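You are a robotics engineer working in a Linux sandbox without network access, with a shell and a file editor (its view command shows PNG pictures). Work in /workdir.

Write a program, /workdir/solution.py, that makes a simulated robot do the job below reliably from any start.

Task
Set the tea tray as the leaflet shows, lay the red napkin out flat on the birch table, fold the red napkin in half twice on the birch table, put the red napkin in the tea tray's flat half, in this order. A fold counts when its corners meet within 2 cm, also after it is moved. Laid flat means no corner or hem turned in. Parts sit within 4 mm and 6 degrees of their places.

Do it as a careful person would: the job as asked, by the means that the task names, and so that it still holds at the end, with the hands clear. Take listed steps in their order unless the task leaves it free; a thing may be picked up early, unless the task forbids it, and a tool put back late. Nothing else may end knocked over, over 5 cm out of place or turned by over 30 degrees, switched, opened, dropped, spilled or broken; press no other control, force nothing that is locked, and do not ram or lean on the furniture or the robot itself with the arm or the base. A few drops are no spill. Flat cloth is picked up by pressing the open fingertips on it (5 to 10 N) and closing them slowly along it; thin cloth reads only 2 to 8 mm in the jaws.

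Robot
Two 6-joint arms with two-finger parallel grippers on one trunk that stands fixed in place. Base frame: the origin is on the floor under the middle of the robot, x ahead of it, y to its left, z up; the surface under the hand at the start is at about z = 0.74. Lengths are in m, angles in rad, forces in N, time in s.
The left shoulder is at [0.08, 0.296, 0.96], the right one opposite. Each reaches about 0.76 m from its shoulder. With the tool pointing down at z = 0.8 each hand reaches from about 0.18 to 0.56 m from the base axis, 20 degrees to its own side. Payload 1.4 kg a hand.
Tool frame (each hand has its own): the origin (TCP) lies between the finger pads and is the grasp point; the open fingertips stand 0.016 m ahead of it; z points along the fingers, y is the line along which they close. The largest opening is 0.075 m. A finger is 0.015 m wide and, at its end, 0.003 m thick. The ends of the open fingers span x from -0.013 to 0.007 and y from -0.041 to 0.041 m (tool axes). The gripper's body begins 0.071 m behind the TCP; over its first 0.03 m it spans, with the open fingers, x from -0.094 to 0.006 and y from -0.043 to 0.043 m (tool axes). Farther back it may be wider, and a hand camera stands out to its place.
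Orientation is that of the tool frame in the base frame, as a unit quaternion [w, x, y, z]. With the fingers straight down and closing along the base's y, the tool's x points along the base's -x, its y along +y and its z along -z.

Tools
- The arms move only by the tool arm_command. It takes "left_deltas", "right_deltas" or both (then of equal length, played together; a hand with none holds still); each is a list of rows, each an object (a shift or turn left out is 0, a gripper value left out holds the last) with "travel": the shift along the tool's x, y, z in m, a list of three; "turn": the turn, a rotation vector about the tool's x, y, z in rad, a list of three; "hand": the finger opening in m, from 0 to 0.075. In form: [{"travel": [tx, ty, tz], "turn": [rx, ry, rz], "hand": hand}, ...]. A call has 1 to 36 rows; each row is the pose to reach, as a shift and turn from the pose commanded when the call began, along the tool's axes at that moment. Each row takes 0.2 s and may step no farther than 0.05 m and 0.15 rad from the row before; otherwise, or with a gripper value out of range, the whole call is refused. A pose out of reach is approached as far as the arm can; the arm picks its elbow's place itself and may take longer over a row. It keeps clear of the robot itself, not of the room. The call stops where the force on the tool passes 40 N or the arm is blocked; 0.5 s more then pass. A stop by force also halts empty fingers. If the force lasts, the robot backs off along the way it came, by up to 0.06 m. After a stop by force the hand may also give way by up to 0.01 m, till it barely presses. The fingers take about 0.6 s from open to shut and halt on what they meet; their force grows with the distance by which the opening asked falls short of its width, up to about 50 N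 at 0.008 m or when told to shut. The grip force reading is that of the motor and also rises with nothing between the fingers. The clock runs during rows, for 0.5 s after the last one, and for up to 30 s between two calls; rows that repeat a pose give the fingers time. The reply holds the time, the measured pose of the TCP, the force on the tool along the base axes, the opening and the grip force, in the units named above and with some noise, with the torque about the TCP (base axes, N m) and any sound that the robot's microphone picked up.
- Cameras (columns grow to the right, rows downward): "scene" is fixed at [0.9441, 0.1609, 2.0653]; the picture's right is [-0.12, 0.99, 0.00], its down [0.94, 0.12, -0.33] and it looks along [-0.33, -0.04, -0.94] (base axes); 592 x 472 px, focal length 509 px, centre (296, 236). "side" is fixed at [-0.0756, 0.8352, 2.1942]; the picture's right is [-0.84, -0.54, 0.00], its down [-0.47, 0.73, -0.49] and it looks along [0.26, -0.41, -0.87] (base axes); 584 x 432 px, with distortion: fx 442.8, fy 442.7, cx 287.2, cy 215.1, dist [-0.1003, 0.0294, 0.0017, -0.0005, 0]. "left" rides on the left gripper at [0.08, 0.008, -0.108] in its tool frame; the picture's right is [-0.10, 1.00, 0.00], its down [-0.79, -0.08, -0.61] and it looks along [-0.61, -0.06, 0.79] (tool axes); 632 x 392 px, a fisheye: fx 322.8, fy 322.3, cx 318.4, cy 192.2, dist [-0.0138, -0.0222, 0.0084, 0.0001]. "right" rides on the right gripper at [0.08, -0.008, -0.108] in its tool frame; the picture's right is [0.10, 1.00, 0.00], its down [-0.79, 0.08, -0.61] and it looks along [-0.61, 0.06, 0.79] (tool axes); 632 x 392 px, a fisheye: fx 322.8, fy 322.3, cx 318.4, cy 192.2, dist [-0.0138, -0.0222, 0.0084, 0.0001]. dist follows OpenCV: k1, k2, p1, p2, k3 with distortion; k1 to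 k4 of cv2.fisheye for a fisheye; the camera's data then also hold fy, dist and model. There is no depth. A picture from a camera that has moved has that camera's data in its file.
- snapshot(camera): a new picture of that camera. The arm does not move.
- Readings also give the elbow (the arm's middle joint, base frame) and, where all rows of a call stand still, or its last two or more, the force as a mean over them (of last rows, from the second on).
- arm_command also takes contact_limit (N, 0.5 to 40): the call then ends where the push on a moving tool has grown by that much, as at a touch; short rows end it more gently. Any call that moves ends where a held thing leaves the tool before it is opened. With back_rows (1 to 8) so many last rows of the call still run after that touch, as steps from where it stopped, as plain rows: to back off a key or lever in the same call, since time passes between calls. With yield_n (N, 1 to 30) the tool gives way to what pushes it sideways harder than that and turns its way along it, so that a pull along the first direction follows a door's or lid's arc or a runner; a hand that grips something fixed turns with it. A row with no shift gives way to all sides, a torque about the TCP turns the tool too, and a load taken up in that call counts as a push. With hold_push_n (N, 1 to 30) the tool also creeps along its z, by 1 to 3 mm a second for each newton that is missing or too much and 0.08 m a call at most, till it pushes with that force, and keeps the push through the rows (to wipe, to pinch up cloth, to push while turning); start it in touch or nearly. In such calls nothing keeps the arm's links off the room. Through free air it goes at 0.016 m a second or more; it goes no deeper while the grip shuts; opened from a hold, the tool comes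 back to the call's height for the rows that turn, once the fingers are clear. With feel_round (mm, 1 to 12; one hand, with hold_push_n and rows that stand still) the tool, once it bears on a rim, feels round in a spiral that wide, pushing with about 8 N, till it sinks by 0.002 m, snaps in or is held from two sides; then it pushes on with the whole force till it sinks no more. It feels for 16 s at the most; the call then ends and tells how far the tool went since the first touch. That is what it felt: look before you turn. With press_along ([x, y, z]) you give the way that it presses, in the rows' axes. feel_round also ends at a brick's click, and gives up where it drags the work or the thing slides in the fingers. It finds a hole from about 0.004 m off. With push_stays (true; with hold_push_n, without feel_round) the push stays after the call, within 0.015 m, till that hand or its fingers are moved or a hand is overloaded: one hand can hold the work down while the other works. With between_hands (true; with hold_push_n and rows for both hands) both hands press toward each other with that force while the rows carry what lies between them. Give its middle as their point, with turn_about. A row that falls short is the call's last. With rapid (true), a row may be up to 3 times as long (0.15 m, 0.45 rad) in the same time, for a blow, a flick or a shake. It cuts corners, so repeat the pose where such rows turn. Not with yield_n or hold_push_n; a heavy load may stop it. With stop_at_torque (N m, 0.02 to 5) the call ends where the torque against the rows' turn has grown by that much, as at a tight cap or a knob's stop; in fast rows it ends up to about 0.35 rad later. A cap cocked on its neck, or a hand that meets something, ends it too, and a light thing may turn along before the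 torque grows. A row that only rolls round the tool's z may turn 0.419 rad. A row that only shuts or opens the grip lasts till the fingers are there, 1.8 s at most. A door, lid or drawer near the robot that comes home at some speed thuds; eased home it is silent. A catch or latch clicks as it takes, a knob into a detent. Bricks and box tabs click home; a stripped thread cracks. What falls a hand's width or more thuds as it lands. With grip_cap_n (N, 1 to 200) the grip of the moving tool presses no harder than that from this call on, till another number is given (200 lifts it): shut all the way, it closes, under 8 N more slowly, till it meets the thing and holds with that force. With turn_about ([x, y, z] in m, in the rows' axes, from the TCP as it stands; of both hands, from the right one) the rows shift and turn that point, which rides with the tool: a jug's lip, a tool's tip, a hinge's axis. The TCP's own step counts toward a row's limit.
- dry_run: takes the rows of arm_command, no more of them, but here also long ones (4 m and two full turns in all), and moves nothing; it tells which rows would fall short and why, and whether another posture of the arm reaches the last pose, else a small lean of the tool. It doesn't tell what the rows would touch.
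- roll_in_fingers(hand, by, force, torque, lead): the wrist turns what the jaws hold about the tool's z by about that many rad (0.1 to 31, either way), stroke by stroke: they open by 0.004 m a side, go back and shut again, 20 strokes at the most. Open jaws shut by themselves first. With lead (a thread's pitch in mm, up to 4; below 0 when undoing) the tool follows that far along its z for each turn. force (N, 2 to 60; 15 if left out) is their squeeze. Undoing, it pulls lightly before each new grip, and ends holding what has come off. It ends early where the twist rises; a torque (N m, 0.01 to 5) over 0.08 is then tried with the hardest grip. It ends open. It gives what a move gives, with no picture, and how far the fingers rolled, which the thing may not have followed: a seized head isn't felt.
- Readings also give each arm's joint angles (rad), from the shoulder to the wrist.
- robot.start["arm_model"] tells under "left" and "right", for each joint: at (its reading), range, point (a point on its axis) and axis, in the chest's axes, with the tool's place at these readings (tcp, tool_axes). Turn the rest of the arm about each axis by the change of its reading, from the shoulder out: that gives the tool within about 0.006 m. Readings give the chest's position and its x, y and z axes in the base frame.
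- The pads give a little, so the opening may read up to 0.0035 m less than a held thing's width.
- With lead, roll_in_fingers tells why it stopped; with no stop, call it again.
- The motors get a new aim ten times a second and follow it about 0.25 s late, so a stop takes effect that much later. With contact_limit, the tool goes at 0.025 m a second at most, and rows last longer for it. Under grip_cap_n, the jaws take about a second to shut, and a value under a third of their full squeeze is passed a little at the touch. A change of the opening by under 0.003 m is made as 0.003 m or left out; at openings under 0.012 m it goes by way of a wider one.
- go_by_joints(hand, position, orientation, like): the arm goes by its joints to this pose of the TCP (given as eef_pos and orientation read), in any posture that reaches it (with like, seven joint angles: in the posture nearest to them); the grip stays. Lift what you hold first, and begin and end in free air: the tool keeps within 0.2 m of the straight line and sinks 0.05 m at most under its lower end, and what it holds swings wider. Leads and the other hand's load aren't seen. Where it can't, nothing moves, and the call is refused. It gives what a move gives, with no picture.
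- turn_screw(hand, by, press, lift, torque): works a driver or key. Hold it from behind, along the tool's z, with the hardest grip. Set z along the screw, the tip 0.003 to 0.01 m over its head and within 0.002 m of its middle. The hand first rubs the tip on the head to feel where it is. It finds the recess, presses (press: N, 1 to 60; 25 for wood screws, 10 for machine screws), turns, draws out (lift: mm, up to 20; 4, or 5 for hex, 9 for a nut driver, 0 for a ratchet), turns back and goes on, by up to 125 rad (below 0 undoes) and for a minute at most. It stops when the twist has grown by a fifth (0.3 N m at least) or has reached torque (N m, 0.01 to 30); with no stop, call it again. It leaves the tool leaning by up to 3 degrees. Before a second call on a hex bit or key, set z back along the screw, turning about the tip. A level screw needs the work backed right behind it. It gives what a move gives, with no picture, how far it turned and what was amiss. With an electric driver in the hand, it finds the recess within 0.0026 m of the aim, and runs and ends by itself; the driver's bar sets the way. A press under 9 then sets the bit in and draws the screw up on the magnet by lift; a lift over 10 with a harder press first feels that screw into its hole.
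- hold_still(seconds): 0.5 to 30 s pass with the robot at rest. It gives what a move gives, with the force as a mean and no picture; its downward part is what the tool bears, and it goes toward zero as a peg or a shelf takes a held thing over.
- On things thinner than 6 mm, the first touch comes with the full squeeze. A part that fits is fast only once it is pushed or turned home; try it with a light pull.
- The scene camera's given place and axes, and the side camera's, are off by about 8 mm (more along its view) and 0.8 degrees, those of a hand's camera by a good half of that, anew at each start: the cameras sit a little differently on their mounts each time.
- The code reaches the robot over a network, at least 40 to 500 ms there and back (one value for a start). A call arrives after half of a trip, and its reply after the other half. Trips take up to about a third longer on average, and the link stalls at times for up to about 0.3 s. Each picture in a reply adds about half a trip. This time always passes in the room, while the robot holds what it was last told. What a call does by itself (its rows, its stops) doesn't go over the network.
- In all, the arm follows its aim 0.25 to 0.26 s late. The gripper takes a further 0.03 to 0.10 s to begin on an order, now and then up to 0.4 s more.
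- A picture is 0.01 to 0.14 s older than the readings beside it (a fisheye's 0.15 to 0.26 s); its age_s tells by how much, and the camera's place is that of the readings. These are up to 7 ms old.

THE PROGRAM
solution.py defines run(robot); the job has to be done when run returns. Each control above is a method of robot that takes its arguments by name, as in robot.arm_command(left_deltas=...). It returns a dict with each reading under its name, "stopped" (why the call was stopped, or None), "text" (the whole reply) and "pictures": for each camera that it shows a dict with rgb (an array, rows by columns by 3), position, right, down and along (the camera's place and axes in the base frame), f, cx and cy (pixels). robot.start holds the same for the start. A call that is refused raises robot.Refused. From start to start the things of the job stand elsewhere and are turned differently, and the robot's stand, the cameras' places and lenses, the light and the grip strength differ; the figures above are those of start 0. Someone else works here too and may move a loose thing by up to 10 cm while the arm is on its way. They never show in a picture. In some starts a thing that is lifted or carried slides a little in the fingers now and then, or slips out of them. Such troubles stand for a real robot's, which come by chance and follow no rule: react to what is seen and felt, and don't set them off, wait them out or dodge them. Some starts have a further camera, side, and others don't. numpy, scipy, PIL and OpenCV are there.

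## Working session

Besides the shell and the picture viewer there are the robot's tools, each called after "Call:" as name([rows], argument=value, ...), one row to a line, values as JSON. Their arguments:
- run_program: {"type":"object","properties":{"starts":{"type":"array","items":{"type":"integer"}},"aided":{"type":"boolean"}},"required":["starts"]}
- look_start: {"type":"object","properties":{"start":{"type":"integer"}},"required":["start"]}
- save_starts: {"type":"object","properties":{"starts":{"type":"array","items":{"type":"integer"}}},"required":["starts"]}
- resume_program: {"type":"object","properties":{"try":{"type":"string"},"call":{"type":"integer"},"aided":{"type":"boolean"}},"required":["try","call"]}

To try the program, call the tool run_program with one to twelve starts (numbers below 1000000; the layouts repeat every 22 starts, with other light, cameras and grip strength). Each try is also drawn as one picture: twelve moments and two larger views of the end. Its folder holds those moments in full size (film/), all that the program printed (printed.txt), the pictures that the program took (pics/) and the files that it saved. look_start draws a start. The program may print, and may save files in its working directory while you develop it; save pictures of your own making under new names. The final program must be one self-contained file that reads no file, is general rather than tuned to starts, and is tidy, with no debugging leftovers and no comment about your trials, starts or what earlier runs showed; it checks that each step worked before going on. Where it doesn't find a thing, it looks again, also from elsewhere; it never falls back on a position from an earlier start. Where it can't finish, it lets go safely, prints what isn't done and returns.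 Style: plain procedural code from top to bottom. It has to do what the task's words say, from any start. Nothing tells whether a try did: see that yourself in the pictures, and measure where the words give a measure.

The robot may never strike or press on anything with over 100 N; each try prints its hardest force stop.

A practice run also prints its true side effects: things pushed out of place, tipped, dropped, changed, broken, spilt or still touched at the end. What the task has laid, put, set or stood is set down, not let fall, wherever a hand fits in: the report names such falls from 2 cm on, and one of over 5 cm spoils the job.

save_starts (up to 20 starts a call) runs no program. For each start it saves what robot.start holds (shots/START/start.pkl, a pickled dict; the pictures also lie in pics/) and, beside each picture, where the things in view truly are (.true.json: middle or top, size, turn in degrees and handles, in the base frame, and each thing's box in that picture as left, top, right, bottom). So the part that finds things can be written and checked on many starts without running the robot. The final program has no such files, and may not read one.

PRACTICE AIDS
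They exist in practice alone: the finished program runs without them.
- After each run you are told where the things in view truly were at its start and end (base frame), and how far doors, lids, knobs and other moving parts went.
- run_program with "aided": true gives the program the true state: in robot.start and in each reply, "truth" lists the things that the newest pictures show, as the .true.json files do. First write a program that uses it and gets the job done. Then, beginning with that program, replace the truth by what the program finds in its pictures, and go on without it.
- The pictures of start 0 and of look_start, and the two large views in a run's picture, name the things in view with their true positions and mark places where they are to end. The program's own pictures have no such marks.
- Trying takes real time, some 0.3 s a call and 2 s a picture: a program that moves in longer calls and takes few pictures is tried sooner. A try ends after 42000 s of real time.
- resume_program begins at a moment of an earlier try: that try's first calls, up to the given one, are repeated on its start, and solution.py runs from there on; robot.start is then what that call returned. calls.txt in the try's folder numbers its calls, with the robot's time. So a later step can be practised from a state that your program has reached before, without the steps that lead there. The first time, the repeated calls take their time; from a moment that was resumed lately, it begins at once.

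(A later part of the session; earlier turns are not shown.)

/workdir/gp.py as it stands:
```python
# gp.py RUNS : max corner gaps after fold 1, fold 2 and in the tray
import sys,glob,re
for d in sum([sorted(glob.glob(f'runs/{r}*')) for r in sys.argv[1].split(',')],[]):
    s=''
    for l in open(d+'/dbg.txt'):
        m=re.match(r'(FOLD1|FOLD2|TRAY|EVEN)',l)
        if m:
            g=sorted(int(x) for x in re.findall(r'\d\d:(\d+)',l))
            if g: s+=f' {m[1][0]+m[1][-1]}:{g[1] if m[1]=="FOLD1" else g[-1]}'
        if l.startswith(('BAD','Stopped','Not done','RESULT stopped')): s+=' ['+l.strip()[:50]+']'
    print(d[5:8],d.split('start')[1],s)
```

Call:
run_program(starts=[396,397,398,399,400,401,402,403,404,405,406,407], aided=true)

```text
start 396: the program ran to its end; ended at 1093 s after 691 calls; force stops 0; side effects: none; picture: runs/141_start396/film.png
truly, at the start (base frame, m): wooden tea tray middle [0.516, 0.351, 0.751], turned -86.0 degrees; tea cup middle [0.338, 0.543, 0.784], turned 59.0 degrees; mint tea tin middle [0.294, 0.283, 0.778], turned -112.0 degrees; sugar pot middle [0.341, 0.213, 0.77], turned 107.0 degrees; tea infuser middle [0.315, 0.46, 0.775], turned -90.0 degrees; cup lid middle [0.315, 0.37, 0.763], turned -90.0 degrees; sugar pot lid middle [0.285, 0.121, 0.757], turned -139.0 degrees; red napkin middle [0.42, -0.223, 0.756], its own corners [[0.445, -0.117, 0.765], [0.452, -0.228, 0.741], [0.47, -0.364, 0.75], [0.321, -0.165, 0.741]], 35% lying open; birch table top [0.63, 0.17, 0.74], turned -90.0 degrees; tea tray's flat half top [0.522, 0.274, 0.745], turned -86.0 degrees; drying board middle [0.315, 0.34, 0.744], turned -90.0 degrees
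truly, at the end (base frame, m): wooden tea tray middle [0.517, 0.351, 0.751], turned -86.0 degrees; tea cup middle [0.456, 0.45, 0.781], turned 39.0 degrees; mint tea tin middle [0.558, 0.493, 0.775], turned -28.0 degrees; sugar pot middle [0.563, 0.416, 0.767], turned 165.0 degrees; tea infuser middle [0.456, 0.449, 0.8], turned -103.0 degrees; cup lid middle [0.455, 0.449, 0.835], turned -85.0 degrees; sugar pot lid middle [0.564, 0.416, 0.791], turned -62.0 degrees; red napkin middle [0.517, 0.273, 0.748], its own corners [[0.448, 0.196, 0.746], [0.456, 0.192, 0.755], [0.448, 0.19, 0.746], [0.444, 0.198, 0.746]], 26% lying open; birch table top [0.63, 0.17, 0.74], turned -90.0 degrees; tea tray's flat half top [0.522, 0.274, 0.745], turned -86.0 degrees; moisture meter middle [0.25, -0.617, 0.91], turned 90.0 degrees; copper watering jug middle [0.038, -0.681, 0.962], turned -70.0 degrees; drying board middle [0.315, 0.34, 0.744], turned -90.0 degrees; seedling tray middle [0.52, -0.66, 0.934], turned 90.0 degrees; soaking bowl middle [-0.17, -0.63, 0.928], turned 90.0 degrees

start 397: the program ran to its end; ended at 1665 s after 962 calls; force stops 0; side effects: none; picture: runs/141_start397/film.png
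truly, at the start (base frame, m): wooden tea tray middle [0.597, 0.328, 0.751], turned -90.0 degrees; tea cup middle [0.407, 0.533, 0.784], turned 14.0 degrees; mint tea tin middle [0.441, 0.246, 0.778], turned -9.0 degrees; sugar pot middle [0.429, 0.168, 0.77], turned 73.0 degrees; tea infuser middle [0.415, 0.41, 0.775], turned -90.0 degrees; cup lid middle [0.415, 0.32, 0.763], turned -90.0 degrees; sugar pot lid middle [0.392, 0.089, 0.757], turned -18.0 degrees; red napkin middle [0.475, -0.276, 0.756], its own corners [[0.496, -0.175, 0.761], [0.502, -0.27, 0.741], [0.552, -0.415, 0.761], [0.412, -0.248, 0.741]], 36% lying open; birch table top [0.73, 0.12, 0.74], turned -90.0 degrees; tea tray's flat half top [0.598, 0.251, 0.745], turned -90.0 degrees; drying board middle [0.415, 0.29, 0.744], turned -90.0 degrees
truly, at the end (base frame, m): wooden tea tray middle [0.598, 0.328, 0.751], turned -90.0 degrees; tea cup middle [0.544, 0.431, 0.781], turned -5.0 degrees; mint tea tin middle [0.651, 0.469, 0.775], turned 16.0 degrees; sugar pot middle [0.649, 0.388, 0.767], turned 103.0 degrees; tea infuser middle [0.545, 0.431, 0.8], turned -92.0 degrees; cup lid middle [0.545, 0.431, 0.835], turned -78.0 degrees; sugar pot lid middle [0.649, 0.387, 0.791], turned 23.0 degrees; red napkin middle [0.404, -0.181, 0.723], its own corners [[0.54, -0.341, 0.741], [0.316, -0.33, 0.64], [0.326, -0.025, 0.644], [0.529, -0.048, 0.741]], 71% lying open; birch table top [0.73, 0.12, 0.74], turned -90.0 degrees; tea tray's flat half top [0.598, 0.251, 0.745], turned -90.0 degrees; moisture meter middle [0.35, -0.667, 0.91], turned 90.0 degrees; copper watering jug middle [0.138, -0.731, 0.962], turned -70.0 degrees; drying board middle [0.415, 0.29, 0.744], turned -90.0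 degrees; soaking bowl middle [-0.07, -0.68, 0.928], turned 90.0 degrees; seed jar lid middle [0.01, -0.85, 0.984], turned 90.0 degrees

start 398: the program ran to its end; ended at 1122 s after 740 calls; force stops 0; side effects: none; picture: runs/141_start398/film.png
truly, at the start (base frame, m): wooden tea tray middle [0.506, 0.338, 0.751], turned -89.0 degrees; tea cup middle [0.294, 0.544, 0.784], turned 162.0 degrees; mint tea tin middle [0.306, 0.262, 0.778], turned -24.0 degrees; sugar pot middle [0.303, 0.187, 0.77], turned -136.0 degrees; tea infuser middle [0.293, 0.449, 0.775], turned -5.0 degrees; cup lid middle [0.281, 0.362, 0.763], turned 121.0 degrees; sugar pot lid middle [0.277, 0.111, 0.757], turned 56.0 degrees; red napkin middle [0.441, -0.239, 0.758], its own corners [[0.493, -0.146, 0.749], [0.486, -0.255, 0.741], [0.436, -0.402, 0.741], [0.358, -0.151, 0.741]], 37% lying open; birch table top [0.63, 0.17, 0.74], turned -90.0 degrees; tea tray's flat half top [0.508, 0.262, 0.745], turned -89.0 degrees; drying board middle [0.315, 0.34, 0.744], turned -90.0 degrees
truly, at the end (base frame, m): wooden tea tray middle [0.506, 0.338, 0.751], turned -89.0 degrees; tea cup middle [0.451, 0.44, 0.781], turned 121.0 degrees; mint tea tin middle [0.554, 0.478, 0.775], turned 49.0 degrees; sugar pot middle [0.557, 0.399, 0.767], turned 4.0 degrees; tea infuser middle [0.45, 0.44, 0.8], turned -33.0 degrees; cup lid middle [0.449, 0.44, 0.835], turned 80.0 degrees; sugar pot lid middle [0.557, 0.399, 0.791], turned 126.0 degrees; red napkin middle [0.531, 0.258, 0.75], its own corners [[0.459, 0.184, 0.746], [0.474, 0.175, 0.754], [0.462, 0.176, 0.746], [0.457, 0.185, 0.746]], 26% lying open; birch table top [0.63, 0.17, 0.74], turned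 -90.0 degrees; tea tray's flat half top [0.508, 0.262, 0.745], turned -89.0 degrees; moisture meter middle [0.25, -0.617, 0.91], turned 90.0 degrees; copper watering jug middle [0.038, -0.681, 0.962], turned -70.0 degrees; drying board middle [0.315, 0.34, 0.744], turned -90.0 degrees; seedling tray middle [0.52, -0.66, 0.934], turned 90.0 degrees; soaking bowl middle [-0.17, -0.63, 0.928], turned 90.0 degrees

start 399: the program ran to its end; ended at 1183 s after 680 calls; force stops 0; side effects: none; picture: runs/141_start399/film.png
truly, at the start (base frame, m): wooden tea tray middle [0.51, 0.28, 0.751], turned -90.0 degrees; tea cup middle [0.337, 0.496, 0.784], turned 13.0 degrees; mint tea tin middle [0.315, 0.234, 0.778], turned -90.0 degrees; sugar pot middle [0.315, 0.154, 0.77], turned -90.0 degrees; tea infuser middle [0.315, 0.41, 0.775], turned -90.0 degrees; cup lid middle [0.35, 0.333, 0.763], turned 3.0 degrees; sugar pot lid middle [0.315, 0.077, 0.757], turned -90.0 degrees; red napkin middle [0.444, -0.316, 0.758], its own corners [[0.508, -0.225, 0.765], [0.483, -0.339, 0.741], [0.423, -0.467, 0.741], [0.383, -0.219, 0.741]], 35% lying open; birch table top [0.63, 0.12, 0.74], turned -90.0 degrees; tea tray's flat half top [0.51, 0.204, 0.745], turned -90.0 degrees; drying board middle [0.315, 0.29, 0.744], turned -90.0 degrees
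truly, at the end (base frame, m): wooden tea tray middle [0.51, 0.28, 0.751], turned -90.0 degrees; tea cup middle [0.457, 0.383, 0.781], turned -11.0 degrees; mint tea tin middle [0.564, 0.419, 0.775], turned -33.0 degrees; sugar pot middle [0.562, 0.341, 0.767], turned -41.0 degrees; tea infuser middle [0.456, 0.383, 0.8], turned -102.0 degrees; cup lid middle [0.455, 0.383, 0.835], turned 7.0 degrees; sugar pot lid middle [0.562, 0.341, 0.791], turned -45.0 degrees; red napkin middle [0.52, 0.198, 0.75], its own corners [[0.458, 0.113, 0.746], [0.467, 0.119, 0.755], [0.45, 0.117, 0.747], [0.453, 0.115, 0.746]], 25% lying open; birch table top [0.63, 0.12, 0.74], turned -90.0 degrees; tea tray's flat half top [0.51, 0.204, 0.745], turned -90.0 degrees; moisture meter middle [0.25, -0.667, 0.91], turned 90.0 degrees; drying board middle [0.315, 0.29, 0.744], turned -90.0 degrees; copper watering jug middle [0.038, -0.731, 0.962], turned -70.0 degrees; seedling tray middle [0.52, -0.71, 0.934], turned 90.0 degrees

start 400: the program ran to its end; ended at 1143 s after 769 calls; force stops 0; side effects: none; picture: runs/141_start400/film.png
truly, at the start (base frame, m): wooden tea tray middle [0.618, 0.302, 0.751], turned -90.0 degrees; tea cup middle [0.437, 0.5, 0.784], turned 177.0 degrees; mint tea tin middle [0.363, 0.216, 0.776], turned -172.0 degrees; sugar pot middle [0.448, 0.142, 0.77], turned 151.0 degrees; tea infuser middle [0.427, 0.395, 0.775], turned 178.0 degrees; cup lid middle [0.415, 0.32, 0.763], turned -90.0 degrees; sugar pot lid middle [0.39, 0.051, 0.757], turned -122.0 degrees; red napkin middle [0.541, -0.257, 0.759], its own corners [[0.582, -0.157, 0.756], [0.591, -0.281, 0.741], [0.547, -0.412, 0.741], [0.438, -0.172,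 0.741]], 37% lying open; birch table top [0.73, 0.12, 0.74], turned -90.0 degrees; tea tray's flat half top [0.618, 0.226, 0.745], turned -90.0 degrees; drying board middle [0.415, 0.29, 0.744], turned -90.0 degrees
truly, at the end (base frame, m): wooden tea tray middle [0.619, 0.305, 0.751], turned -90.0 degrees; tea cup middle [0.566, 0.408, 0.781], turned 160.0 degrees; mint tea tin middle [0.672, 0.445, 0.775], turned -129.0 degrees; sugar pot middle [0.672, 0.364, 0.767], turned 177.0 degrees; tea infuser middle [0.566, 0.408, 0.8], turned 176.0 degrees; cup lid middle [0.566, 0.408, 0.835], turned -81.0 degrees; sugar pot lid middle [0.673, 0.364, 0.791], turned 10.0 degrees; red napkin middle [0.627, 0.24, 0.747], its own corners [[0.569, 0.149, 0.746], [0.576, 0.157, 0.754], [0.567, 0.154, 0.747], [0.568, 0.152, 0.746]], 26% lying open; birch table top [0.73, 0.12, 0.74], turned -90.0 degrees; tea tray's flat half top [0.619, 0.228, 0.745], turned -90.0 degrees; moisture meter middle [0.35, -0.667, 0.91], turned 90.0 degrees; copper watering jug middle [0.138, -0.731, 0.962], turned -70.0 degrees; soaking bowl middle [-0.07, -0.68, 0.928], turned 90.0 degrees; drying board middle [0.415, 0.29, 0.744], turned -90.0 degrees; seed jar lid middle [0.01, -0.85, 0.984], turned 90.0 degrees; seed jar middle [0.01, -0.85, 0.944], turned 90.0 degrees

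start 401: the program ran to its end; ended at 1173 s after 696 calls; force stops 0; side effects: none; picture: runs/141_start401/film.png
truly, at the start (base frame, m): wooden tea tray middle [0.61, 0.28, 0.751], turned -90.0 degrees; tea cup middle [0.445, 0.522, 0.784], turned 81.0 degrees; mint tea tin middle [0.431, 0.219, 0.778], turned 89.0 degrees; sugar pot middle [0.395, 0.136, 0.77], turned -2.0 degrees; tea infuser middle [0.454, 0.409, 0.775], turned -5.0 degrees; cup lid middle [0.415, 0.32, 0.763], turned -90.0 degrees; sugar pot lid middle [0.399, 0.028, 0.753], turned -24.0 degrees; red napkin middle [0.483, -0.247, 0.756], its own corners [[0.554, -0.147, 0.747], [0.507, -0.269, 0.74], [0.499, -0.416, 0.741], [0.391, -0.177, 0.741]], 38% lying open; birch table top [0.73, 0.12, 0.74], turned -90.0 degrees; tea tray's flat half top [0.61, 0.204, 0.745], turned -90.0 degrees; drying board middle [0.415, 0.29, 0.744], turned -90.0 degrees
truly, at the end (base frame, m): wooden tea tray middle [0.609, 0.282, 0.751], turned -90.0 degrees; tea cup middle [0.557, 0.386, 0.781], turned 61.0 degrees; mint tea tin middle [0.663, 0.422, 0.775], turned 112.0 degrees; sugar pot middle [0.661, 0.344, 0.767], turned 24.0 degrees; tea infuser middle [0.556, 0.386, 0.8], turned -12.0 degrees; cup lid middle [0.556, 0.386, 0.835], turned -84.0 degrees; sugar pot lid middle [0.661, 0.344, 0.791], turned 51.0 degrees; red napkin middle [0.631, 0.224, 0.749], its own corners [[0.546, 0.155, 0.746], [0.551, 0.168, 0.751], [0.55, 0.168, 0.747], [0.546, 0.158, 0.746]], 26% lying open; birch table top [0.73, 0.12, 0.74], turned -90.0 degrees; tea tray's flat half top [0.609, 0.206, 0.745], turned -90.0 degrees; moisture meter middle [0.35, -0.667, 0.91], turned 90.0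 degrees; copper watering jug middle [0.138, -0.731, 0.962], turned -70.0 degrees; soaking bowl middle [-0.07, -0.68, 0.928], turned 90.0 degrees; drying board middle [0.415, 0.29, 0.744], turned -90.0 degrees; seed jar lid middle [0.01, -0.85, 0.984], turned 90.0 degrees; seed jar middle [0.01, -0.85, 0.944], turned 90.0 degrees

start 402: the program ran to its end; ended at 1220 s after 783 calls; force stops 0; side effects: none; picture: runs/141_start402/film.png
truly, at the start (base frame, m): wooden tea tray middle [0.61, 0.33, 0.751], turned -90.0 degrees; tea cup middle [0.418, 0.569, 0.784], turned 83.0 degrees; mint tea tin middle [0.469, 0.303, 0.775], turned 174.0 degrees; sugar pot middle [0.415, 0.204, 0.77], turned -90.0 degrees; tea infuser middle [0.383, 0.462, 0.775], turned -169.0 degrees; cup lid middle [0.362, 0.288, 0.76], turned -29.0 degrees; sugar pot lid middle [0.367, 0.085, 0.754], turned -91.0 degrees; red napkin middle [0.483, -0.253, 0.759], its own corners [[0.546, -0.15, 0.754], [0.513, -0.265, 0.741], [0.499, -0.401, 0.766], [0.389, -0.182, 0.741]], 32% lying open; birch table top [0.73, 0.17, 0.74], turned -90.0 degrees; tea tray's flat half top [0.61, 0.254, 0.745], turned -90.0 degrees; drying board middle [0.415, 0.34, 0.744], turned -90.0 degrees
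truly, at the end (base frame, m): wooden tea tray middle [0.61, 0.33, 0.751], turned -90.0 degrees; tea cup middle [0.558, 0.435, 0.781], turned 60.0 degrees; mint tea tin middle [0.664, 0.471, 0.775], turned -170.0 degrees; sugar pot middle [0.661, 0.393, 0.767], turned -69.0 degrees; tea infuser middle [0.557, 0.435, 0.8], turned 178.0 degrees; cup lid middle [0.556, 0.434, 0.835], turned 20.0 degrees; sugar pot lid middle [0.66, 0.393, 0.791], turned 51.0 degrees; red napkin middle [0.614, 0.259, 0.75], its own corners [[0.552, 0.174, 0.746], [0.555, 0.181, 0.754], [0.547, 0.179, 0.749], [0.548, 0.176, 0.748]], 25% lying open; birch table top [0.73, 0.17, 0.74], turned -90.0 degrees; tea tray's flat half top [0.61, 0.254, 0.745], turned -90.0 degrees; moisture meter middle [0.35, -0.617, 0.91], turned 90.0 degrees; copper watering jug middle [0.138, -0.681, 0.962], turned -70.0 degrees; drying board middle [0.416, 0.34, 0.744], turned -90.0 degrees; soaking bowl middle [-0.07, -0.63, 0.928], turned 90.0 degrees; seed jar lid middle [0.01, -0.8, 0.984], turned 90.0 degrees; seed jar middle [0.01, -0.8, 0.944], turned 90.0 degrees

start 403: the program ran to its end; ended at 2160 s after 1237 calls; force stops 0; side effects: none; picture: runs/141_start403/film.png
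truly, at the start (base frame, m): wooden tea tray middle [0.664, 0.275, 0.751], turned -96.0 degrees; tea cup middle [0.444, 0.467, 0.784], turned -176.0 degrees; mint tea tin middle [0.41, 0.175, 0.775], turned -36.0 degrees; sugar pot middle [0.465, 0.104, 0.77], turned -90.0 degrees; tea infuser middle [0.406, 0.366, 0.771], turned 122.0 degrees; cup lid middle [0.468, 0.256, 0.763], turned -102.0 degrees; sugar pot lid middle [0.448, -0.021, 0.754], turned 94.0 degrees; red napkin middle [0.521, -0.326, 0.76], its own corners [[0.564, -0.221, 0.749], [0.545, -0.319, 0.741], [0.541, -0.467, 0.778], [0.465, -0.267, 0.741]], 32% lying open; birch table top [0.78, 0.07, 0.74], turned -90.0 degrees; tea tray's flat half top [0.656, 0.199, 0.745], turned -96.0 degrees; drying board middle [0.465, 0.24, 0.744], turned -90.0 degrees
truly, at the end (base frame, m): wooden tea tray middle [0.665, 0.275, 0.751], turned -96.0 degrees; tea cup middle [0.625, 0.385, 0.781], turned 170.0 degrees; mint tea tin middle [0.732, 0.408, 0.775], turned 41.0 degrees; sugar pot middle [0.724, 0.329, 0.767], turned -61.0 degrees; cup lid middle [0.625, 0.385, 0.835], turned -87.0 degrees; sugar pot lid middle [0.724, 0.329, 0.791], turned -179.0 degrees; red napkin middle [0.545, -0.217, 0.752], its own corners [[0.615, -0.13, 0.741], [0.515, -0.331, 0.759], [0.516, -0.293, 0.741], [0.546, -0.051, 0.758]], 26% lying open; birch table top [0.78, 0.07, 0.74], turned -90.0 degrees; tea tray's flat half top [0.656, 0.199, 0.745], turned -96.0 degrees; moisture meter middle [0.4, -0.717, 0.91], turned 90.0 degrees; copper watering jug middle [0.188, -0.781, 0.962], turned -70.0 degrees; soaking bowl middle [-0.02, -0.73, 0.928], turned 90.0 degrees; drying board middle [0.465, 0.24, 0.744],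 turned -90.0 degrees

start 404: the program ran to its end; ended at 1066 s after 707 calls; force stops 0; side effects: none; picture: runs/141_start404/film.png
truly, at the start (base frame, m): wooden tea tray middle [0.56, 0.23, 0.751], turned -90.0 degrees; tea cup middle [0.343, 0.505, 0.781], turned -78.0 degrees; mint tea tin middle [0.381, 0.192, 0.778], turned 75.0 degrees; sugar pot middle [0.308, 0.122, 0.766], turned 0.0 degrees; tea infuser middle [0.395, 0.366, 0.775], turned -42.0 degrees; cup lid middle [0.365, 0.27, 0.763], turned -90.0 degrees; sugar pot lid middle [0.365, 0.027, 0.757], turned -90.0 degrees; red napkin middle [0.475, -0.334, 0.758], its own corners [[0.541, -0.241, 0.759], [0.506, -0.34, 0.74], [0.488, -0.467, 0.741], [0.382, -0.24, 0.741]], 34% lying open; birch table top [0.68, 0.07, 0.74], turned -90.0 degrees; tea tray's flat half top [0.56, 0.154, 0.745], turned -90.0 degrees; drying board middle [0.365, 0.24, 0.744], turned -90.0 degrees
truly, at the end (base frame, m): wooden tea tray middle [0.56, 0.23, 0.751], turned -90.0 degrees; tea cup middle [0.507, 0.333, 0.781], turned -109.0 degrees; mint tea tin middle [0.613, 0.37, 0.775], turned 100.0 degrees; sugar pot middle [0.612, 0.291, 0.767], turned 64.0 degrees; tea infuser middle [0.507, 0.333, 0.8], turned -50.0 degrees; cup lid middle [0.508, 0.333, 0.835], turned -80.0 degrees; sugar pot lid middle [0.611, 0.29, 0.791], turned -50.0 degrees; red napkin middle [0.549, 0.162, 0.749], its own corners [[0.467, 0.099, 0.746], [0.465, 0.109, 0.753], [0.462, 0.106, 0.747], [0.465, 0.101, 0.746]], 26% lying open; birch table top [0.68, 0.07, 0.74], turned -90.0 degrees; tea tray's flat half top [0.56, 0.154, 0.745], turned -90.0 degrees; moisture meter middle [0.3, -0.717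, 0.91], turned 90.0 degrees; copper watering jug middle [0.088, -0.781, 0.962], turned -70.0 degrees; drying board middle [0.365, 0.24, 0.744], turned -90.0 degrees; soaking bowl middle [-0.12, -0.73, 0.928], turned 90.0 degrees

start 405: the program ran to its end; ended at 1025 s after 716 calls; force stops 0; side effects: none; picture: runs/141_start405/film.png
truly, at the start (base frame, m): wooden tea tray middle [0.502, 0.376, 0.751], turned -91.0 degrees; tea cup middle [0.284, 0.558, 0.784], turned 169.0 degrees; mint tea tin middle [0.285, 0.292, 0.778], turned 147.0 degrees; sugar pot middle [0.276, 0.215, 0.77], turned 24.0 degrees; tea infuser middle [0.315, 0.46, 0.775], turned -90.0 degrees; cup lid middle [0.266, 0.382, 0.761], turned -172.0 degrees; sugar pot lid middle [0.315, 0.127, 0.757], turned -90.0 degrees; red napkin middle [0.469, -0.253, 0.758], its own corners [[0.477, -0.165, 0.764], [0.503, -0.249, 0.741], [0.531, -0.391, 0.741], [0.34, -0.208, 0.741]], 36% lying open; birch table top [0.63, 0.17, 0.74], turned -90.0 degrees; tea tray's flat half top [0.501, 0.3, 0.745], turned -91.0 degrees; drying board middle [0.315, 0.34, 0.744], turned -90.0 degrees
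truly, at the end (base frame, m): wooden tea tray middle [0.502, 0.377, 0.751], turned -91.0 degrees; tea cup middle [0.451, 0.481, 0.781], turned 129.0 degrees; mint tea tin middle [0.558, 0.515, 0.775], turned -128.0 degrees; sugar pot middle [0.557, 0.435, 0.767], turned 103.0 degrees; tea infuser middle [0.451, 0.481, 0.8], turned -98.0 degrees; cup lid middle [0.452, 0.48, 0.835], turned -168.0 degrees; sugar pot lid middle [0.557, 0.436, 0.791], turned -46.0 degrees; red napkin middle [0.513, 0.295, 0.748], its own corners [[0.436, 0.221, 0.746], [0.441, 0.229, 0.756], [0.435, 0.23, 0.747], [0.432, 0.224, 0.746]], 27% lying open; birch table top [0.63, 0.17, 0.74], turned -90.0 degrees; tea tray's flat half top [0.501, 0.3, 0.745], turned -91.0 degrees; moisture meter middle [0.25, -0.617, 0.91], turned 90.0 degrees; copper watering jug middle [0.038, -0.681, 0.962], turned -70.0 degrees; drying board middle [0.315, 0.34, 0.744], turned -90.0 degrees; seedling tray middle [0.52, -0.66, 0.934], turned 90.0 degrees; soaking bowl middle [-0.17, -0.63, 0.928], turned 90.0 degrees

start 406: the program ran to its end; ended at 1495 s after 858 calls; force stops 0; side effects: none; picture: runs/141_start406/film.png
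truly, at the start (base frame, m): wooden tea tray middle [0.51, 0.38, 0.751], turned -90.0 degrees; tea cup middle [0.261, 0.623, 0.781], turned 161.0 degrees; mint tea tin middle [0.265, 0.33, 0.776], turned 120.0 degrees; sugar pot middle [0.368, 0.233, 0.767], turned -83.0 degrees; tea infuser middle [0.371, 0.626, 0.772], turned -72.0 degrees; cup lid middle [0.267, 0.42, 0.761], turned 122.0 degrees; sugar pot lid middle [0.294, 0.174, 0.757], turned -114.0 degrees; red napkin middle [0.37, -0.21, 0.757], its own corners [[0.397, -0.118, 0.757], [0.402, -0.218, 0.741], [0.412, -0.363, 0.741], [0.249, -0.178, 0.741]], 37% lying open; birch table top [0.63, 0.22, 0.74], turned -90.0 degrees; tea tray's flat half top [0.51, 0.304, 0.745], turned -90.0 degrees; drying board middle [0.315, 0.39, 0.744], turned -90.0 degrees
truly, at the end (base frame, m): wooden tea tray middle [0.51, 0.38, 0.751], turned -90.0 degrees; tea cup middle [0.459, 0.486, 0.781], turned 39.0 degrees; mint tea tin middle [0.561, 0.52, 0.775], turned 138.0 degrees; sugar pot middle [0.561, 0.443, 0.767], turned -60.0 degrees; tea infuser middle [0.459, 0.485, 0.8], turned -94.0 degrees; cup lid middle [0.458, 0.484, 0.835], turned 59.0 degrees; sugar pot lid middle [0.56, 0.443, 0.791], turned -70.0 degrees; red napkin middle [0.52, 0.311, 0.748], its own corners [[0.441, 0.245, 0.746], [0.444, 0.243, 0.749], [0.442, 0.245, 0.747], [0.437, 0.247, 0.746]], 26% lying open; birch table top [0.63, 0.22, 0.74], turned -90.0 degrees; tea tray's flat half top [0.51, 0.304, 0.745], turned -90.0 degrees; moisture meter middle [0.25, -0.567, 0.91], turned 90.0 degrees; copper watering jug middle [0.038, -0.631, 0.962], turned -70.0 degrees; drying board middle [0.315, 0.39, 0.744], turned -90.0 degrees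; seedling tray middle [0.52, -0.61, 0.934], turned 90.0 degrees; soaking bowl middle [-0.17, -0.58, 0.928], turned 90.0 degrees; seed jar lid middle [-0.09, -0.75, 0.984], turned 90.0 degrees

start 407: the program ran to its end; ended at 2062 s after 1311 calls; force stops 1, the hardest at 43 N; side effects: desk napkin on the floor; picture: runs/141_start407/film.png
truly, at the start (base frame, m): wooden tea tray middle [0.612, 0.294, 0.751], turned -97.0 degrees; tea cup middle [0.397, 0.529, 0.784], turned -122.0 degrees; mint tea tin middle [0.415, 0.234, 0.778], turned -90.0 degrees; sugar pot middle [0.365, 0.141, 0.768], turned -120.0 degrees; tea infuser middle [0.385, 0.414, 0.775], turned -2.0 degrees; cup lid middle [0.425, 0.322, 0.763], turned 83.0 degrees; sugar pot lid middle [0.361, 0.062, 0.753], turned 37.0 degrees; red napkin middle [0.515, -0.267, 0.757], its own corners [[0.525, -0.186, 0.763], [0.566, -0.271, 0.741], [0.558, -0.402, 0.741], [0.401, -0.204, 0.741]], 37% lying open; birch table top [0.73, 0.12, 0.74], turned -90.0 degrees; tea tray's flat half top [0.603, 0.218, 0.745], turned -97.0 degrees; drying board middle [0.415, 0.29, 0.744], turned -90.0 degrees
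truly, at the end (base frame, m): wooden tea tray middle [0.614, 0.294, 0.751], turned -98.0 degrees; tea cup middle [0.576, 0.403, 0.781], turned -146.0 degrees; mint tea tin middle [0.684, 0.425, 0.775], turned -35.0 degrees; sugar pot middle [0.674, 0.347, 0.767], turned -45.0 degrees; tea infuser middle [0.575, 0.403, 0.8], turned 90.0 degrees; cup lid middle [0.574, 0.403, 0.835], turned 90.0 degrees; sugar pot lid middle [0.675, 0.347, 0.791], turned 16.0 degrees; red napkin middle [0.33, -0.079, 0.013], its own corners [[0.283, -0.214, 0.008], [0.27, 0.024, 0.006], [0.317, -0.052, 0.006], [0.402, -0.208, 0.03]], 32% lying open; birch table top [0.73, 0.12, 0.74], turned -90.0 degrees; tea tray's flat half top [0.604, 0.218, 0.745], turned -98.0 degrees; moisture meter middle [0.35, -0.667, 0.91], turned 90.0 degrees; copper watering jug middle [0.138, -0.731, 0.962], turned -70.0 degrees; drying board middle [0.415, 0.29, 0.744], turned -90.0 degrees; soaking bowl middle [-0.07, -0.68, 0.928], turned 90.0 degrees; seed jar lid middle [0.01, -0.85, 0.984], turned 90.0 degrees
```

```bash
cd /workdir; python3 gp.py 141; for s in 397 403 407 406; do echo; echo $s; grep -E "^FLAT|^FOLD|^BAD|^TRAY|^  shake|lying" runs/141_start$s/dbg.txt | cut -c1-110 | head -44; done
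```

```text
141 396  F1:13 F2:15 TY:16
141 397  [Stopped: the napkin could not be laid flat. Not do]
141 398  F1:14 F2:24 TY:21
141 399  F1:18 F2:19 TY:18
141 400  F1:10 F2:7 TY:13
141 401  F1:5 F2:8 TY:14
141 402  F1:8 F2:8 TY:11
141 403  F1:14 [BAD first fold] [Stopped: the napkin could not be laid flat. Not do]
141 404  F1:7 F2:9 TY:12
141 405  F1:12 F2:12 TY:14
141 406  F1:8 F2:11 TY:8
141 407  F1:55 [BAD first fold] [Stopped: the napkin is nowhere to be seen on the t]

397
FLAT [] 0.337 [158. 168. 236. 194.] [ 3. 17.  9.  9.] 36 far flat False
FLAT ['spread'] 0.407 [303. 245. 218. 109.] [54. 14.  7.  6.] 42 far flat False
FLAT ['comb'] 0.567 [242. 235. 344. 212.] [ 5.  2. 20. 97.] 64 far flat False
FLAT ['draw'] 0.691 [485. 431. 127. 229.] [  8. 169.   6.   4.] 65 far flat False
FLAT ['draw'] 0.707 [318. 379. 310. 228.] [ 12.   7. 170.   4.] 91 far flat False
  lying True 110
FLAT ['lay'] 0.663 [193. 305. 222. 312.] [ 1.  4. 15.  3.] 11 far flat True
FLAT ['dip'] 0.961 [304. 312. 306. 296.] [ 1.  2.  7. 16.] 11 far flat True
FLAT ['draw'] 0.991 [305. 310. 308. 313.] [ 4.  2.  7. 15.] 11 far flat True
FLAT ['stroke'] 0.993 [311. 312. 312. 304.] [ 3.  5.  7. 17.] 11 far flat True
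FLAT ['push'] 0.856 [257. 306. 276. 314.] [ 4.  5. 16.  4.] 11 far flat True
FLAT ['dip'] 0.765 [306. 239. 309. 239.] [ 3.  2.  6. 17.] 11 far flat True
FLAT ['draw'] 0.998 [309. 312. 309. 311.] [ 2.  3.  5. 17.] 12 far flat True
FLAT ['draw'] 0.998 [310. 308. 311. 313.] [ 4.  3.  5. 18.] 13 far flat False
  lying True 131
FLAT ['lay'] 0.701 [310. 217. 308. 221.] [ 2.  2.  6. 16.] 11 far flat True
FLAT ['dip'] 1.016 [308. 316. 310. 317.] [ 5.  1.  5. 17.] 12 far flat True
FLAT ['draw'] 1.0 [309. 312. 311. 311.] [ 6.  3.  5. 18.] 12 far flat True
FLAT ['push'] 0.848 [258. 308. 269. 313.] [ 4.  5. 17.  2.] 12 far flat True
FLAT ['dip'] 0.705 [309. 218. 308. 223.] [ 2.  2.  6. 17.] 12 far flat True
FLAT ['draw'] 1.018 [315. 310. 319. 310.] [ 2.  5. 18.  4.] 12 far flat True
FLAT ['draw'] 1.002 [309. 313. 311. 310.] [ 6.  3.  6. 17.] 11 far flat True
FLAT ['push'] 0.858 [259. 308. 275. 313.] [ 3.  5. 17.  3.] 12 far flat True
FLAT ['dip'] 0.637 [309. 197. 310. 199.] [ 1.  1.  6. 17.] 12 far flat True
FLAT ['draw'] 1.003 [310. 316. 308. 309.] [ 3.  3.  6. 17.] 12 far flat True
FLAT ['draw'] 1.0 [308. 312. 310. 311.] [ 6.  3.  6. 18.] 12 far flat True
  lying True 129

403
FLAT [] 0.288 [181. 227. 142. 214.] [37. 13.  6. 67.] 48 far flat False
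FLAT ['spread'] 0.473 [243. 225. 158. 269.] [13. 20.  6.  3.] 26 far flat False
FLAT ['comb'] 0.535 [295. 313. 241. 143.] [  4. 102.   6.  19.] 51 far flat False
FLAT ['draw'] 0.638 [278. 340. 260. 200.] [ 5. 83. 10. 39.] 48 far flat False
  lying True 97
FLAT ['lay'] 0.657 [289. 216. 308. 211.] [15.  4.  3.  9.] 12 far flat True
FLAT ['dip'] 0.955 [280. 317. 309. 308.] [ 3.  3.  5. 14.] 18 far flat True
FLAT ['draw'] 0.937 [285. 313. 308. 296.] [ 2.  5.  5. 10.] 14 far flat True
FLAT ['push'] 0.907 [264. 304. 305. 312.] [1. 3. 7. 2.] 7 far flat True
FLAT ['dip'] 0.697 [204. 304. 235. 309.] [3. 4. 6. 3.] 5 far flat True
FLAT ['draw'] 0.993 [303. 315. 307. 311.] [3. 1. 5. 6.] 4 far flat True
FLAT ['draw'] 0.977 [310. 306. 305. 306.] [4. 5. 6. 5.] 4 far flat True
FLAT [] 0.961 [307. 306. 306. 298.] [3. 5. 4. 5.] 6 far flat True
FLAT ['draw'] 0.974 [307. 310. 307. 301.] [5. 5. 5. 5.] 3 far flat True
FOLD1 10:14 20:313 21:304 30:307 31:298 32:6 [154. 310. 133. 312.] 20 0.445
BAD first fold
  shake 0.82 {'r': [(0, 30), (0, 0)]}
FLAT [] 0.293 [226. 218. 253.  58.] [ 7. 12. 43.  5.] 21 far flat False
FLAT ['spread'] 0.29 [266. 185.  67. 245.] [45.  9.  5.  5.] 20 far flat False
FLAT ['comb'] 0.291 [265. 185.  67. 244.] [45.  9.  5.  5.] 19 far flat False
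FLAT ['draw'] 0.294 [235. 189. 129. 178.] [27.  3.  8.  8.] 15 far flat False
FLAT ['spread'] 0.295 [239. 207. 142. 150.] [22.  5. 14.  1.] 13 far flat False
FLAT ['comb'] 0.295 [239. 207. 142. 150.] [22.  5. 15.  1.] 12 far flat False
FLAT ['miss'] 0.295 [239. 207. 143. 149.] [21.  5. 15.  1.] 13 far flat False
FLAT ['spread'] 0.328 [256. 222. 184. 132.] [19.  9. 19.  5.] 13 far flat False
FLAT ['comb'] 0.319 [261. 226. 214.  73.] [19.  8. 19.  3.] 11 far flat False
  lying False 0
FLAT ['lay'] 0.225 [175. 215.  74. 286.] [50. 52.  4. 26.] 45 far flat False
FLAT ['draw'] 0.232 [257. 164. 165. 160.] [88. 35.  3. 15.] 69 far flat False
FLAT ['spread'] 0.258 [ 56. 143. 334. 440.] [  8.   3.   3. 180.] 45 far flat False
FLAT ['comb'] 0.258 [ 56. 143. 335. 440.] [  8.   3.   3. 180.] 45 far flat False
FLAT ['miss'] 0.258 [133. 192. 286. 317.] [  7.  46.   3. 128.] 32 far flat False
FLAT ['spread'] 0.261 [130. 184. 241. 278.] [ 3. 30.  7. 88.] 26 far flat False
FLAT ['comb'] 0.247 [ 78. 175. 249. 189.] [ 1.  5. 15. 54.] 24 far flat False
FLAT ['draw'] 0.34 [1118.  333.  489. 1380.] [1090.    3.  317.   16.] 49 far flat False
FLAT ['draw'] 0.354 [208. 173. 323. 118.] [ 4.  4. 20. 13.] 35 far flat False
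FLAT ['spread'] 0.38 [174. 218. 147. 274.] [ 1.  1.  6. 13.] 36 far flat False
FLAT ['comb'] 0.38 [175. 219. 153. 274.] [ 1.  1.  6. 16.] 40 far flat False
FLAT ['miss'] 0.38 [174. 219. 148. 274.] [ 1.  1.  6. 13.] 38 far flat False
FLAT ['spread'] 0.401 [203. 107. 311. 214.] [ 2.  1.  4. 19.] 46 far flat False
FLAT ['comb'] 0.408 [222.  92. 306. 225.] [ 6. 11.  7. 23.] 31 far flat False
  lying True 0
FLAT ['lay'] 0.229 [145. 386. 157. 189.] [  2.  33. 110.   4.] 58 far flat False

407
FLAT [] 0.343 [167. 218. 210. 159.] [35.  5. 17.  4.] 26 far flat False
FLAT ['spread'] 0.605 [243. 162. 261. 350.] [10. 16.  5. 32.] 17 far flat False
FLAT ['comb'] 0.605 [243. 162. 264. 352.] [10. 16.  4. 34.] 18 far flat False
FLAT ['draw'] 0.612 [231. 183. 259. 343.] [12. 20.  8. 26.] 16 far flat False
FLAT ['miss'] 0.612 [231. 183. 259. 343.] [13. 20.  8. 26.] 16 far flat False
FLAT ['comb'] 0.863 [264. 303. 274. 316.] [2. 8. 2. 8.] 6 far flat True
FLAT ['push'] 0.999 [318. 310. 302. 312.] [1. 2. 7. 2.] 5 far flat True
FLAT ['dip'] 0.991 [312. 308. 304. 311.] [4. 3. 7. 3.] 5 far flat True
FOLD1 10:295 20:347 21:55 30:36 31:263 32:317 [155. 341. 103. 345.] 33 0.425
BAD first fold
  lying False 19
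FLAT [] 0.364 [153. 419. 124. 264.] [ 1. 41. 43.  4.] 28 far flat False
FLAT ['spread'] 0.399 [169. 433. 122. 274.] [ 5. 64. 40.  5.] 33 far flat False

406
FLAT [] 0.342 [173. 274. 215. 123.] [17. 22. 33.  5.] 28 far flat False
FLAT ['spread'] 0.603 [421. 195. 179. 392.] [148.   4.  28.  15.] 54 far flat False
FLAT ['comb'] 0.787 [265. 262. 295. 332.] [ 1. 15. 34. 32.] 29 far flat False
FLAT ['draw'] 0.84 [338. 315. 239. 290.] [33.  6. 12. 25.] 22 far flat False
  lying False 119
FLAT ['lay'] 0.782 [280. 308. 220. 303.] [11. 11.  3.  1.] 8 far flat True
FLAT ['dip'] 0.99 [305. 313. 310. 306.] [1. 7. 8. 4.] 9 far flat True
FLAT ['draw'] 0.959 [305. 296. 302. 314.] [3. 6. 6. 9.] 6 far flat True
FLAT ['push'] 0.836 [312. 263. 303. 259.] [4. 7. 6. 3.] 4 far flat True
FLAT ['dip'] 1.01 [307. 314. 307. 321.] [ 9.  6. 11.  3.] 8 far flat True
FLAT ['draw'] 0.989 [307. 311. 307. 310.] [4. 7. 8. 5.] 5 far flat True
FOLD1 10:312 20:312 21:1 30:8 31:309 32:310 [154. 310. 153. 315.] 6 0.497
FOLD2 10:8 20:10 21:3 30:4 31:8 32:11 [159. 153. 150. 149.] 6 0.241
TRAY 10:4 20:1 21:3 30:4 31:8 32:5 [172. 163. 153. 169.] 6 0.279
```

```bash
cd /workdir && cat t127.py | head -30; python3 t127.py 141_start403,141_start407,141_start398,141_start399 hang,laid 1; for s in 403 407 398; do awk '/^  fold /{p=1} p{print} /^FOLD1/{exit}' runs/141_start$s/dbg.txt | grep -v "cloth shift\|fresh\|CHECK" | cut -c1-220; done
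```

```text
# t127.py RUNS tags scale: per run a row: hand pictures at the tags (first occurrence), + top view at fold1
from dv import *
import sys,dv
ims=[];L=[];tags=sys.argv[2].split(',')
for d in sum([sorted(glob.glob(f'runs/{r}*')) for r in sys.argv[1].split(',')],[]):
    run=d[5:]; log=load(run); S=[(int(l.split()[1]),l.split()[2]) for l in open(d+'/dbg.txt') if l.startswith('SHOT')]
    if not any(t=='fold1' for c,t in S): continue
    e=[c for c,t in S if t=='fold1'][0]
    for tag in tags:
        c=[c for c,t in S if t==tag and c<e][-1]
        for k in (0,1):
            im=list(log[c+k][2]['pictures'].values())[0]['rgb'][0:300,116:516].astype(np.float32); ims.append(np.uint8(np.clip(255*(im/np.percentile(im,99.5))**1.2,0,255))); L.append(f'{run[:3]} {run[9:]} {tag} {"lr"[k]}')
    w=state(run,e); v=view_at(w,log,e); T=v['truth']; tb=w['places']['table']
    p=apply(on_table(tb)@inverse(on_table(np.r_[T['birch table']['top'][:2],0])),T['red napkin']['own_corners'])
    m=napkin_outline(w,red_map(w,v)).mean(0); res=.001; xs=m[0]+np.arange(.2,-.2,-res)[:400]; ys=m[1]+np.arange(.15,-.15,-res)[:300]
    im=np.clip(top_view(v,v['rgb'],xs,ys,.004),0,255); im=np.uint8(255*(im/255)**1.5).copy()
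    for i,q in enumerate(p): cv2.circle(im,(int((ys[0]-q[1])/res),int((xs[0]-q[0])/res)),3,[(0,0,255),(255,255,0),(0,255,255),(0,255,0)][i],-1)
    ims.append(np.rot90(im).copy()); L.append('')
    dv._L.clear()
sheet(ims,'a',2*len(tags)+1,float(sys.argv[3]),L)
  fold 0 None
  slide 0.38 {'l': [(-45, 30), (-45, 30)], 'r': [(75, 0), (75, 0)]} {'l': [[0.15, -0.17], [0.12, -0.16]], 'r': [[0.15, -0.39], [0.15, -0.38]]}
  look 761 [ 0.    0.    0.82 47.  ] [-1.2  0.2 -1.5  2.4  1.6 -0.6  0.   0.   0.   0.   0. ]
  look 762 [ 0.  0.  1. 27.] [ 0.   0.7 -0.9 -4.2 -2.6 -2.   0.   0.   0.   0.   0. ]
SHOT 776 flat t 1263 open 0.97 top 17 sides [299, 308, 311, 305] diag [438, 426] z [14, 1, 1, 3] w [749, 749]
FLAT [] 0.961 [307. 306. 306. 298.] [3. 5. 4. 5.] 6 far flat True
  slide 0.48 {'r': [(9, 30), (0, 30)]} {'r': [[0.24, -0.26], [0.24, -0.27], [0.27, -0.28]]}
  look 780 [  0.94 221.     0.76  38.  ] [ 0.9  2.4  0.3 -6.4  4.2  4.1 -0.  -0.1  0.1  0.   0. ]
SHOT 792 flat t 1292 open 0.98 top 14 sides [307, 307, 315, 306] diag [442, 431] z [11, 1, 1, 3] w [749, 749]
FLAT ['draw'] 0.974 [307. 310. 307. 301.] [5. 5. 5. 5.] 3 far flat True
  fold 0 None
  slide 0.48 {'l': [(-30, 30), (-30, 30)], 'r': [(75, 0), (75, 0)]} {'l': [[0.13, -0.16], [0.1, -0.16]], 'r': [[0.15, -0.39], [0.13, -0.38]]}
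  look 796 [ 0.75 12.    0.74 42.  ] [ 1.5  0.8 -4.4  3.5 -3.6 -0.6 -0.  -0.4 -0.2  0.   0. ]
  look 797 [ 0.  0.  1. 28.] [ 0.1  0.8 -1.1 -4.2 -3.1 -1.8  0.   0.   0.   0.   0. ]
  fold 0.93 {'l': [(-82, 30), (-147, 35)], 'r': [(-262, 10), (15, 36)]}
  look 814 [  0.    0.    0.5 113. ] [ 0.  -0.7  0.7 -1.4  3.5 -3.3  0.   0.   0.   0.   0. ]
  look 815 [ 0.    0.    0.67 98.  ] [-1.7  1.7  1.  -3.  -3.   1.5  0.   0.   0.   0.   0. ]
  above {'l': array([-3.6,  0.3, 10.5]), 'r': array([-1.1,  0.1, 11.7])}
  press {'l': (array([-0.2,  0.5, -2. ]), 5.4, -0.2), 'r': (array([-1.3, -0.3, -2.3]), 5.9, 0.3)}
  press {'l': (array([ 0.4,  0.3, -3.5]), 11.8, 0.1), 'r': (array([-1.7,  0.3, -3.2]), 10.3, 0.2)}
  press {'l': (array([ 1.1,  1.4, -4.2]), 13.1, -0.1), 'r': (array([-1.9,  0.6, -4.1]), 13.8, 0.4)}
  pinch {'l': (0.002, array([ 3.5, -1.4,  5.2])), 'r': (0.002, array([ 2.7, -0.4,  2.4]))}
  taut 1 [302. 285. 280.]
SHOT 838 hang t 1400 open 0.15 top 190 sides [47, 314, 23, 310] diag [310, 317] z [42, 74, 42, 34] w [16, 20]
SHOT 841 laid t 1406 open 0.45 top 20 sides [16, 312, 6, 317] diag [322, 306] z [1, 1, -9, -7] w [16, 20]
  let down [np.float64(0.04), np.float64(0.04)]
  !! 843 1408.5 ['left hand out of reach, approached as far as the arm can: row 1 (row 1: joint 6 at its end (1 is at the shoulder); short by 0.006 m and 0.017 rad)']
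SHOT 851 fold1 t 1426 open 0.45 top 31 sides [15, 304, 6, 308] diag [313, 298] z [1, 1, -15, -14] w [749, 749]
FOLD1 10:14 20:313 21:304 30:307 31:298 32:6 [154. 310. 133. 312.] 20 0.445
  fold 2.78 {'l': [(82, 20), (30, 36)], 'r': [(90, 10), (30, 36)]}
  look 1144 [ 0.    0.    0.53 56.  ] [-2.  -5.7  3.1  2.3 -2.4 10.1 -0.   0.  -0.   0.   0. ]
  look 1145 [ 0.    0.    0.74 76.  ] [ 1.1  5.5  2.8 -6.   0.3 11.1  0.   0.   0.   0.   0. ]
  above {'l': array([ 2.1,  0.2, 10.7]), 'r': array([ 0.7, -0.7, 11.5])}
  press {'l': (array([-0.4, -1.6, -1.1]), 6.8, 0.1), 'r': (array([-1.6, -0.7, -0.8]), 7.5, 0.3)}
  press {'l': (array([-0.8, -2.2, -1.8]), 6.3, -0.1), 'r': (array([-2. , -0.9, -1.6]), 9.8, 0.2)}
  press {'l': (array([-0.2, -1.3, -2.6]), 11.2, -0.1), 'r': (array([-1.3, -0.9, -2.2]), 12.3, 0.2)}
  pinch {'l': (0.0018, array([ 0.9, -4.6,  3.8])), 'r': (0.0018, array([ 0.9, -3. ,  1.7]))}
  taut 1 [323. 308. 299.]
SHOT 1168 hang t 1818 open 0.12 top 216 sides [302, 78, 315, 76] diag [367, 247] z [107, 42, 51, 47] w [18, 18]
SHOT 1171 laid t 1824 open 0.44 top 36 sides [294, 59, 314, 44] diag [350, 257] z [1, 8, 1, 1] w [18, 18]
  let down [np.float64(0.022), np.float64(0.04)]
SHOT 1181 fold1 t 1840 open 0.45 top 35 sides [295, 56, 317, 36] diag [348, 263] z [1, 7, 1, 1] w [749, 749]
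FOLD1 10:295 20:347 21:55 30:36 31:263 32:317 [155. 341. 103. 345.] 33 0.425
  fold 2.29 {'l': [(84, 10), (9, 45)], 'r': [(-268, 20), (12, 36)]}
  look 602 [ 0.94 16.    0.6  85.  ] [-0.2 -5.7 -2.8  2.9  1.9  7.  -0.5 -0.1 -2.   0.   0. ]
  look 603 [ 0.    0.    0.62 67.  ] [ 1.2  3.9  3.8 -4.2  2.4  7.6  0.   0.   0.   0.   0. ]
  above {'l': array([-0.2, -1.2, 11.8]), 'r': array([-0.2, -0.1, 11.7])}
  press {'l': (array([-1.1,  1. ,  0.1]), 11.0, 0.3), 'r': (array([-1.5, -1.1, -1.4]), 7.3, 0.2)}
  press {'l': (array([-1.2,  1. , -0.1]), 12.2, 0.5), 'r': (array([-1.4, -0.7, -1.9]), 8.3, 0.3)}
  press {'l': (array([-1.4,  0.7, -0.4]), 14.4, 0.6), 'r': (array([-1.2, -0.1, -2.3]), 10.5, 0.4)}
  pinch {'l': (0.0017, array([2.6, 0. , 1.5])), 'r': (0.0019, array([-0.3, -2.5,  1.8]))}
  taut 1 [328. 316. 297.]
SHOT 626 hang t 938 open 0.14 top 197 sides [308, 25, 311, 26] diag [322, 298] z [70, 52, 47, 48] w [17, 19]
SHOT 629 laid t 944 open 0.5 top 23 sides [309, 12, 313, 14] diag [319, 303] z [1, 7, 1, 1] w [17, 19]
  let down [np.float64(0.04), np.float64(0.04)]
SHOT 639 fold1 t 960 open 0.53 top 14 sides [309, 13, 313, 14] diag [320, 302] z [1, 7, 1, 1] w [745, 748]
FOLD1 10:309 20:320 21:12 30:14 31:301 32:313 [154. 317. 155. 312.] 5 0.505
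```

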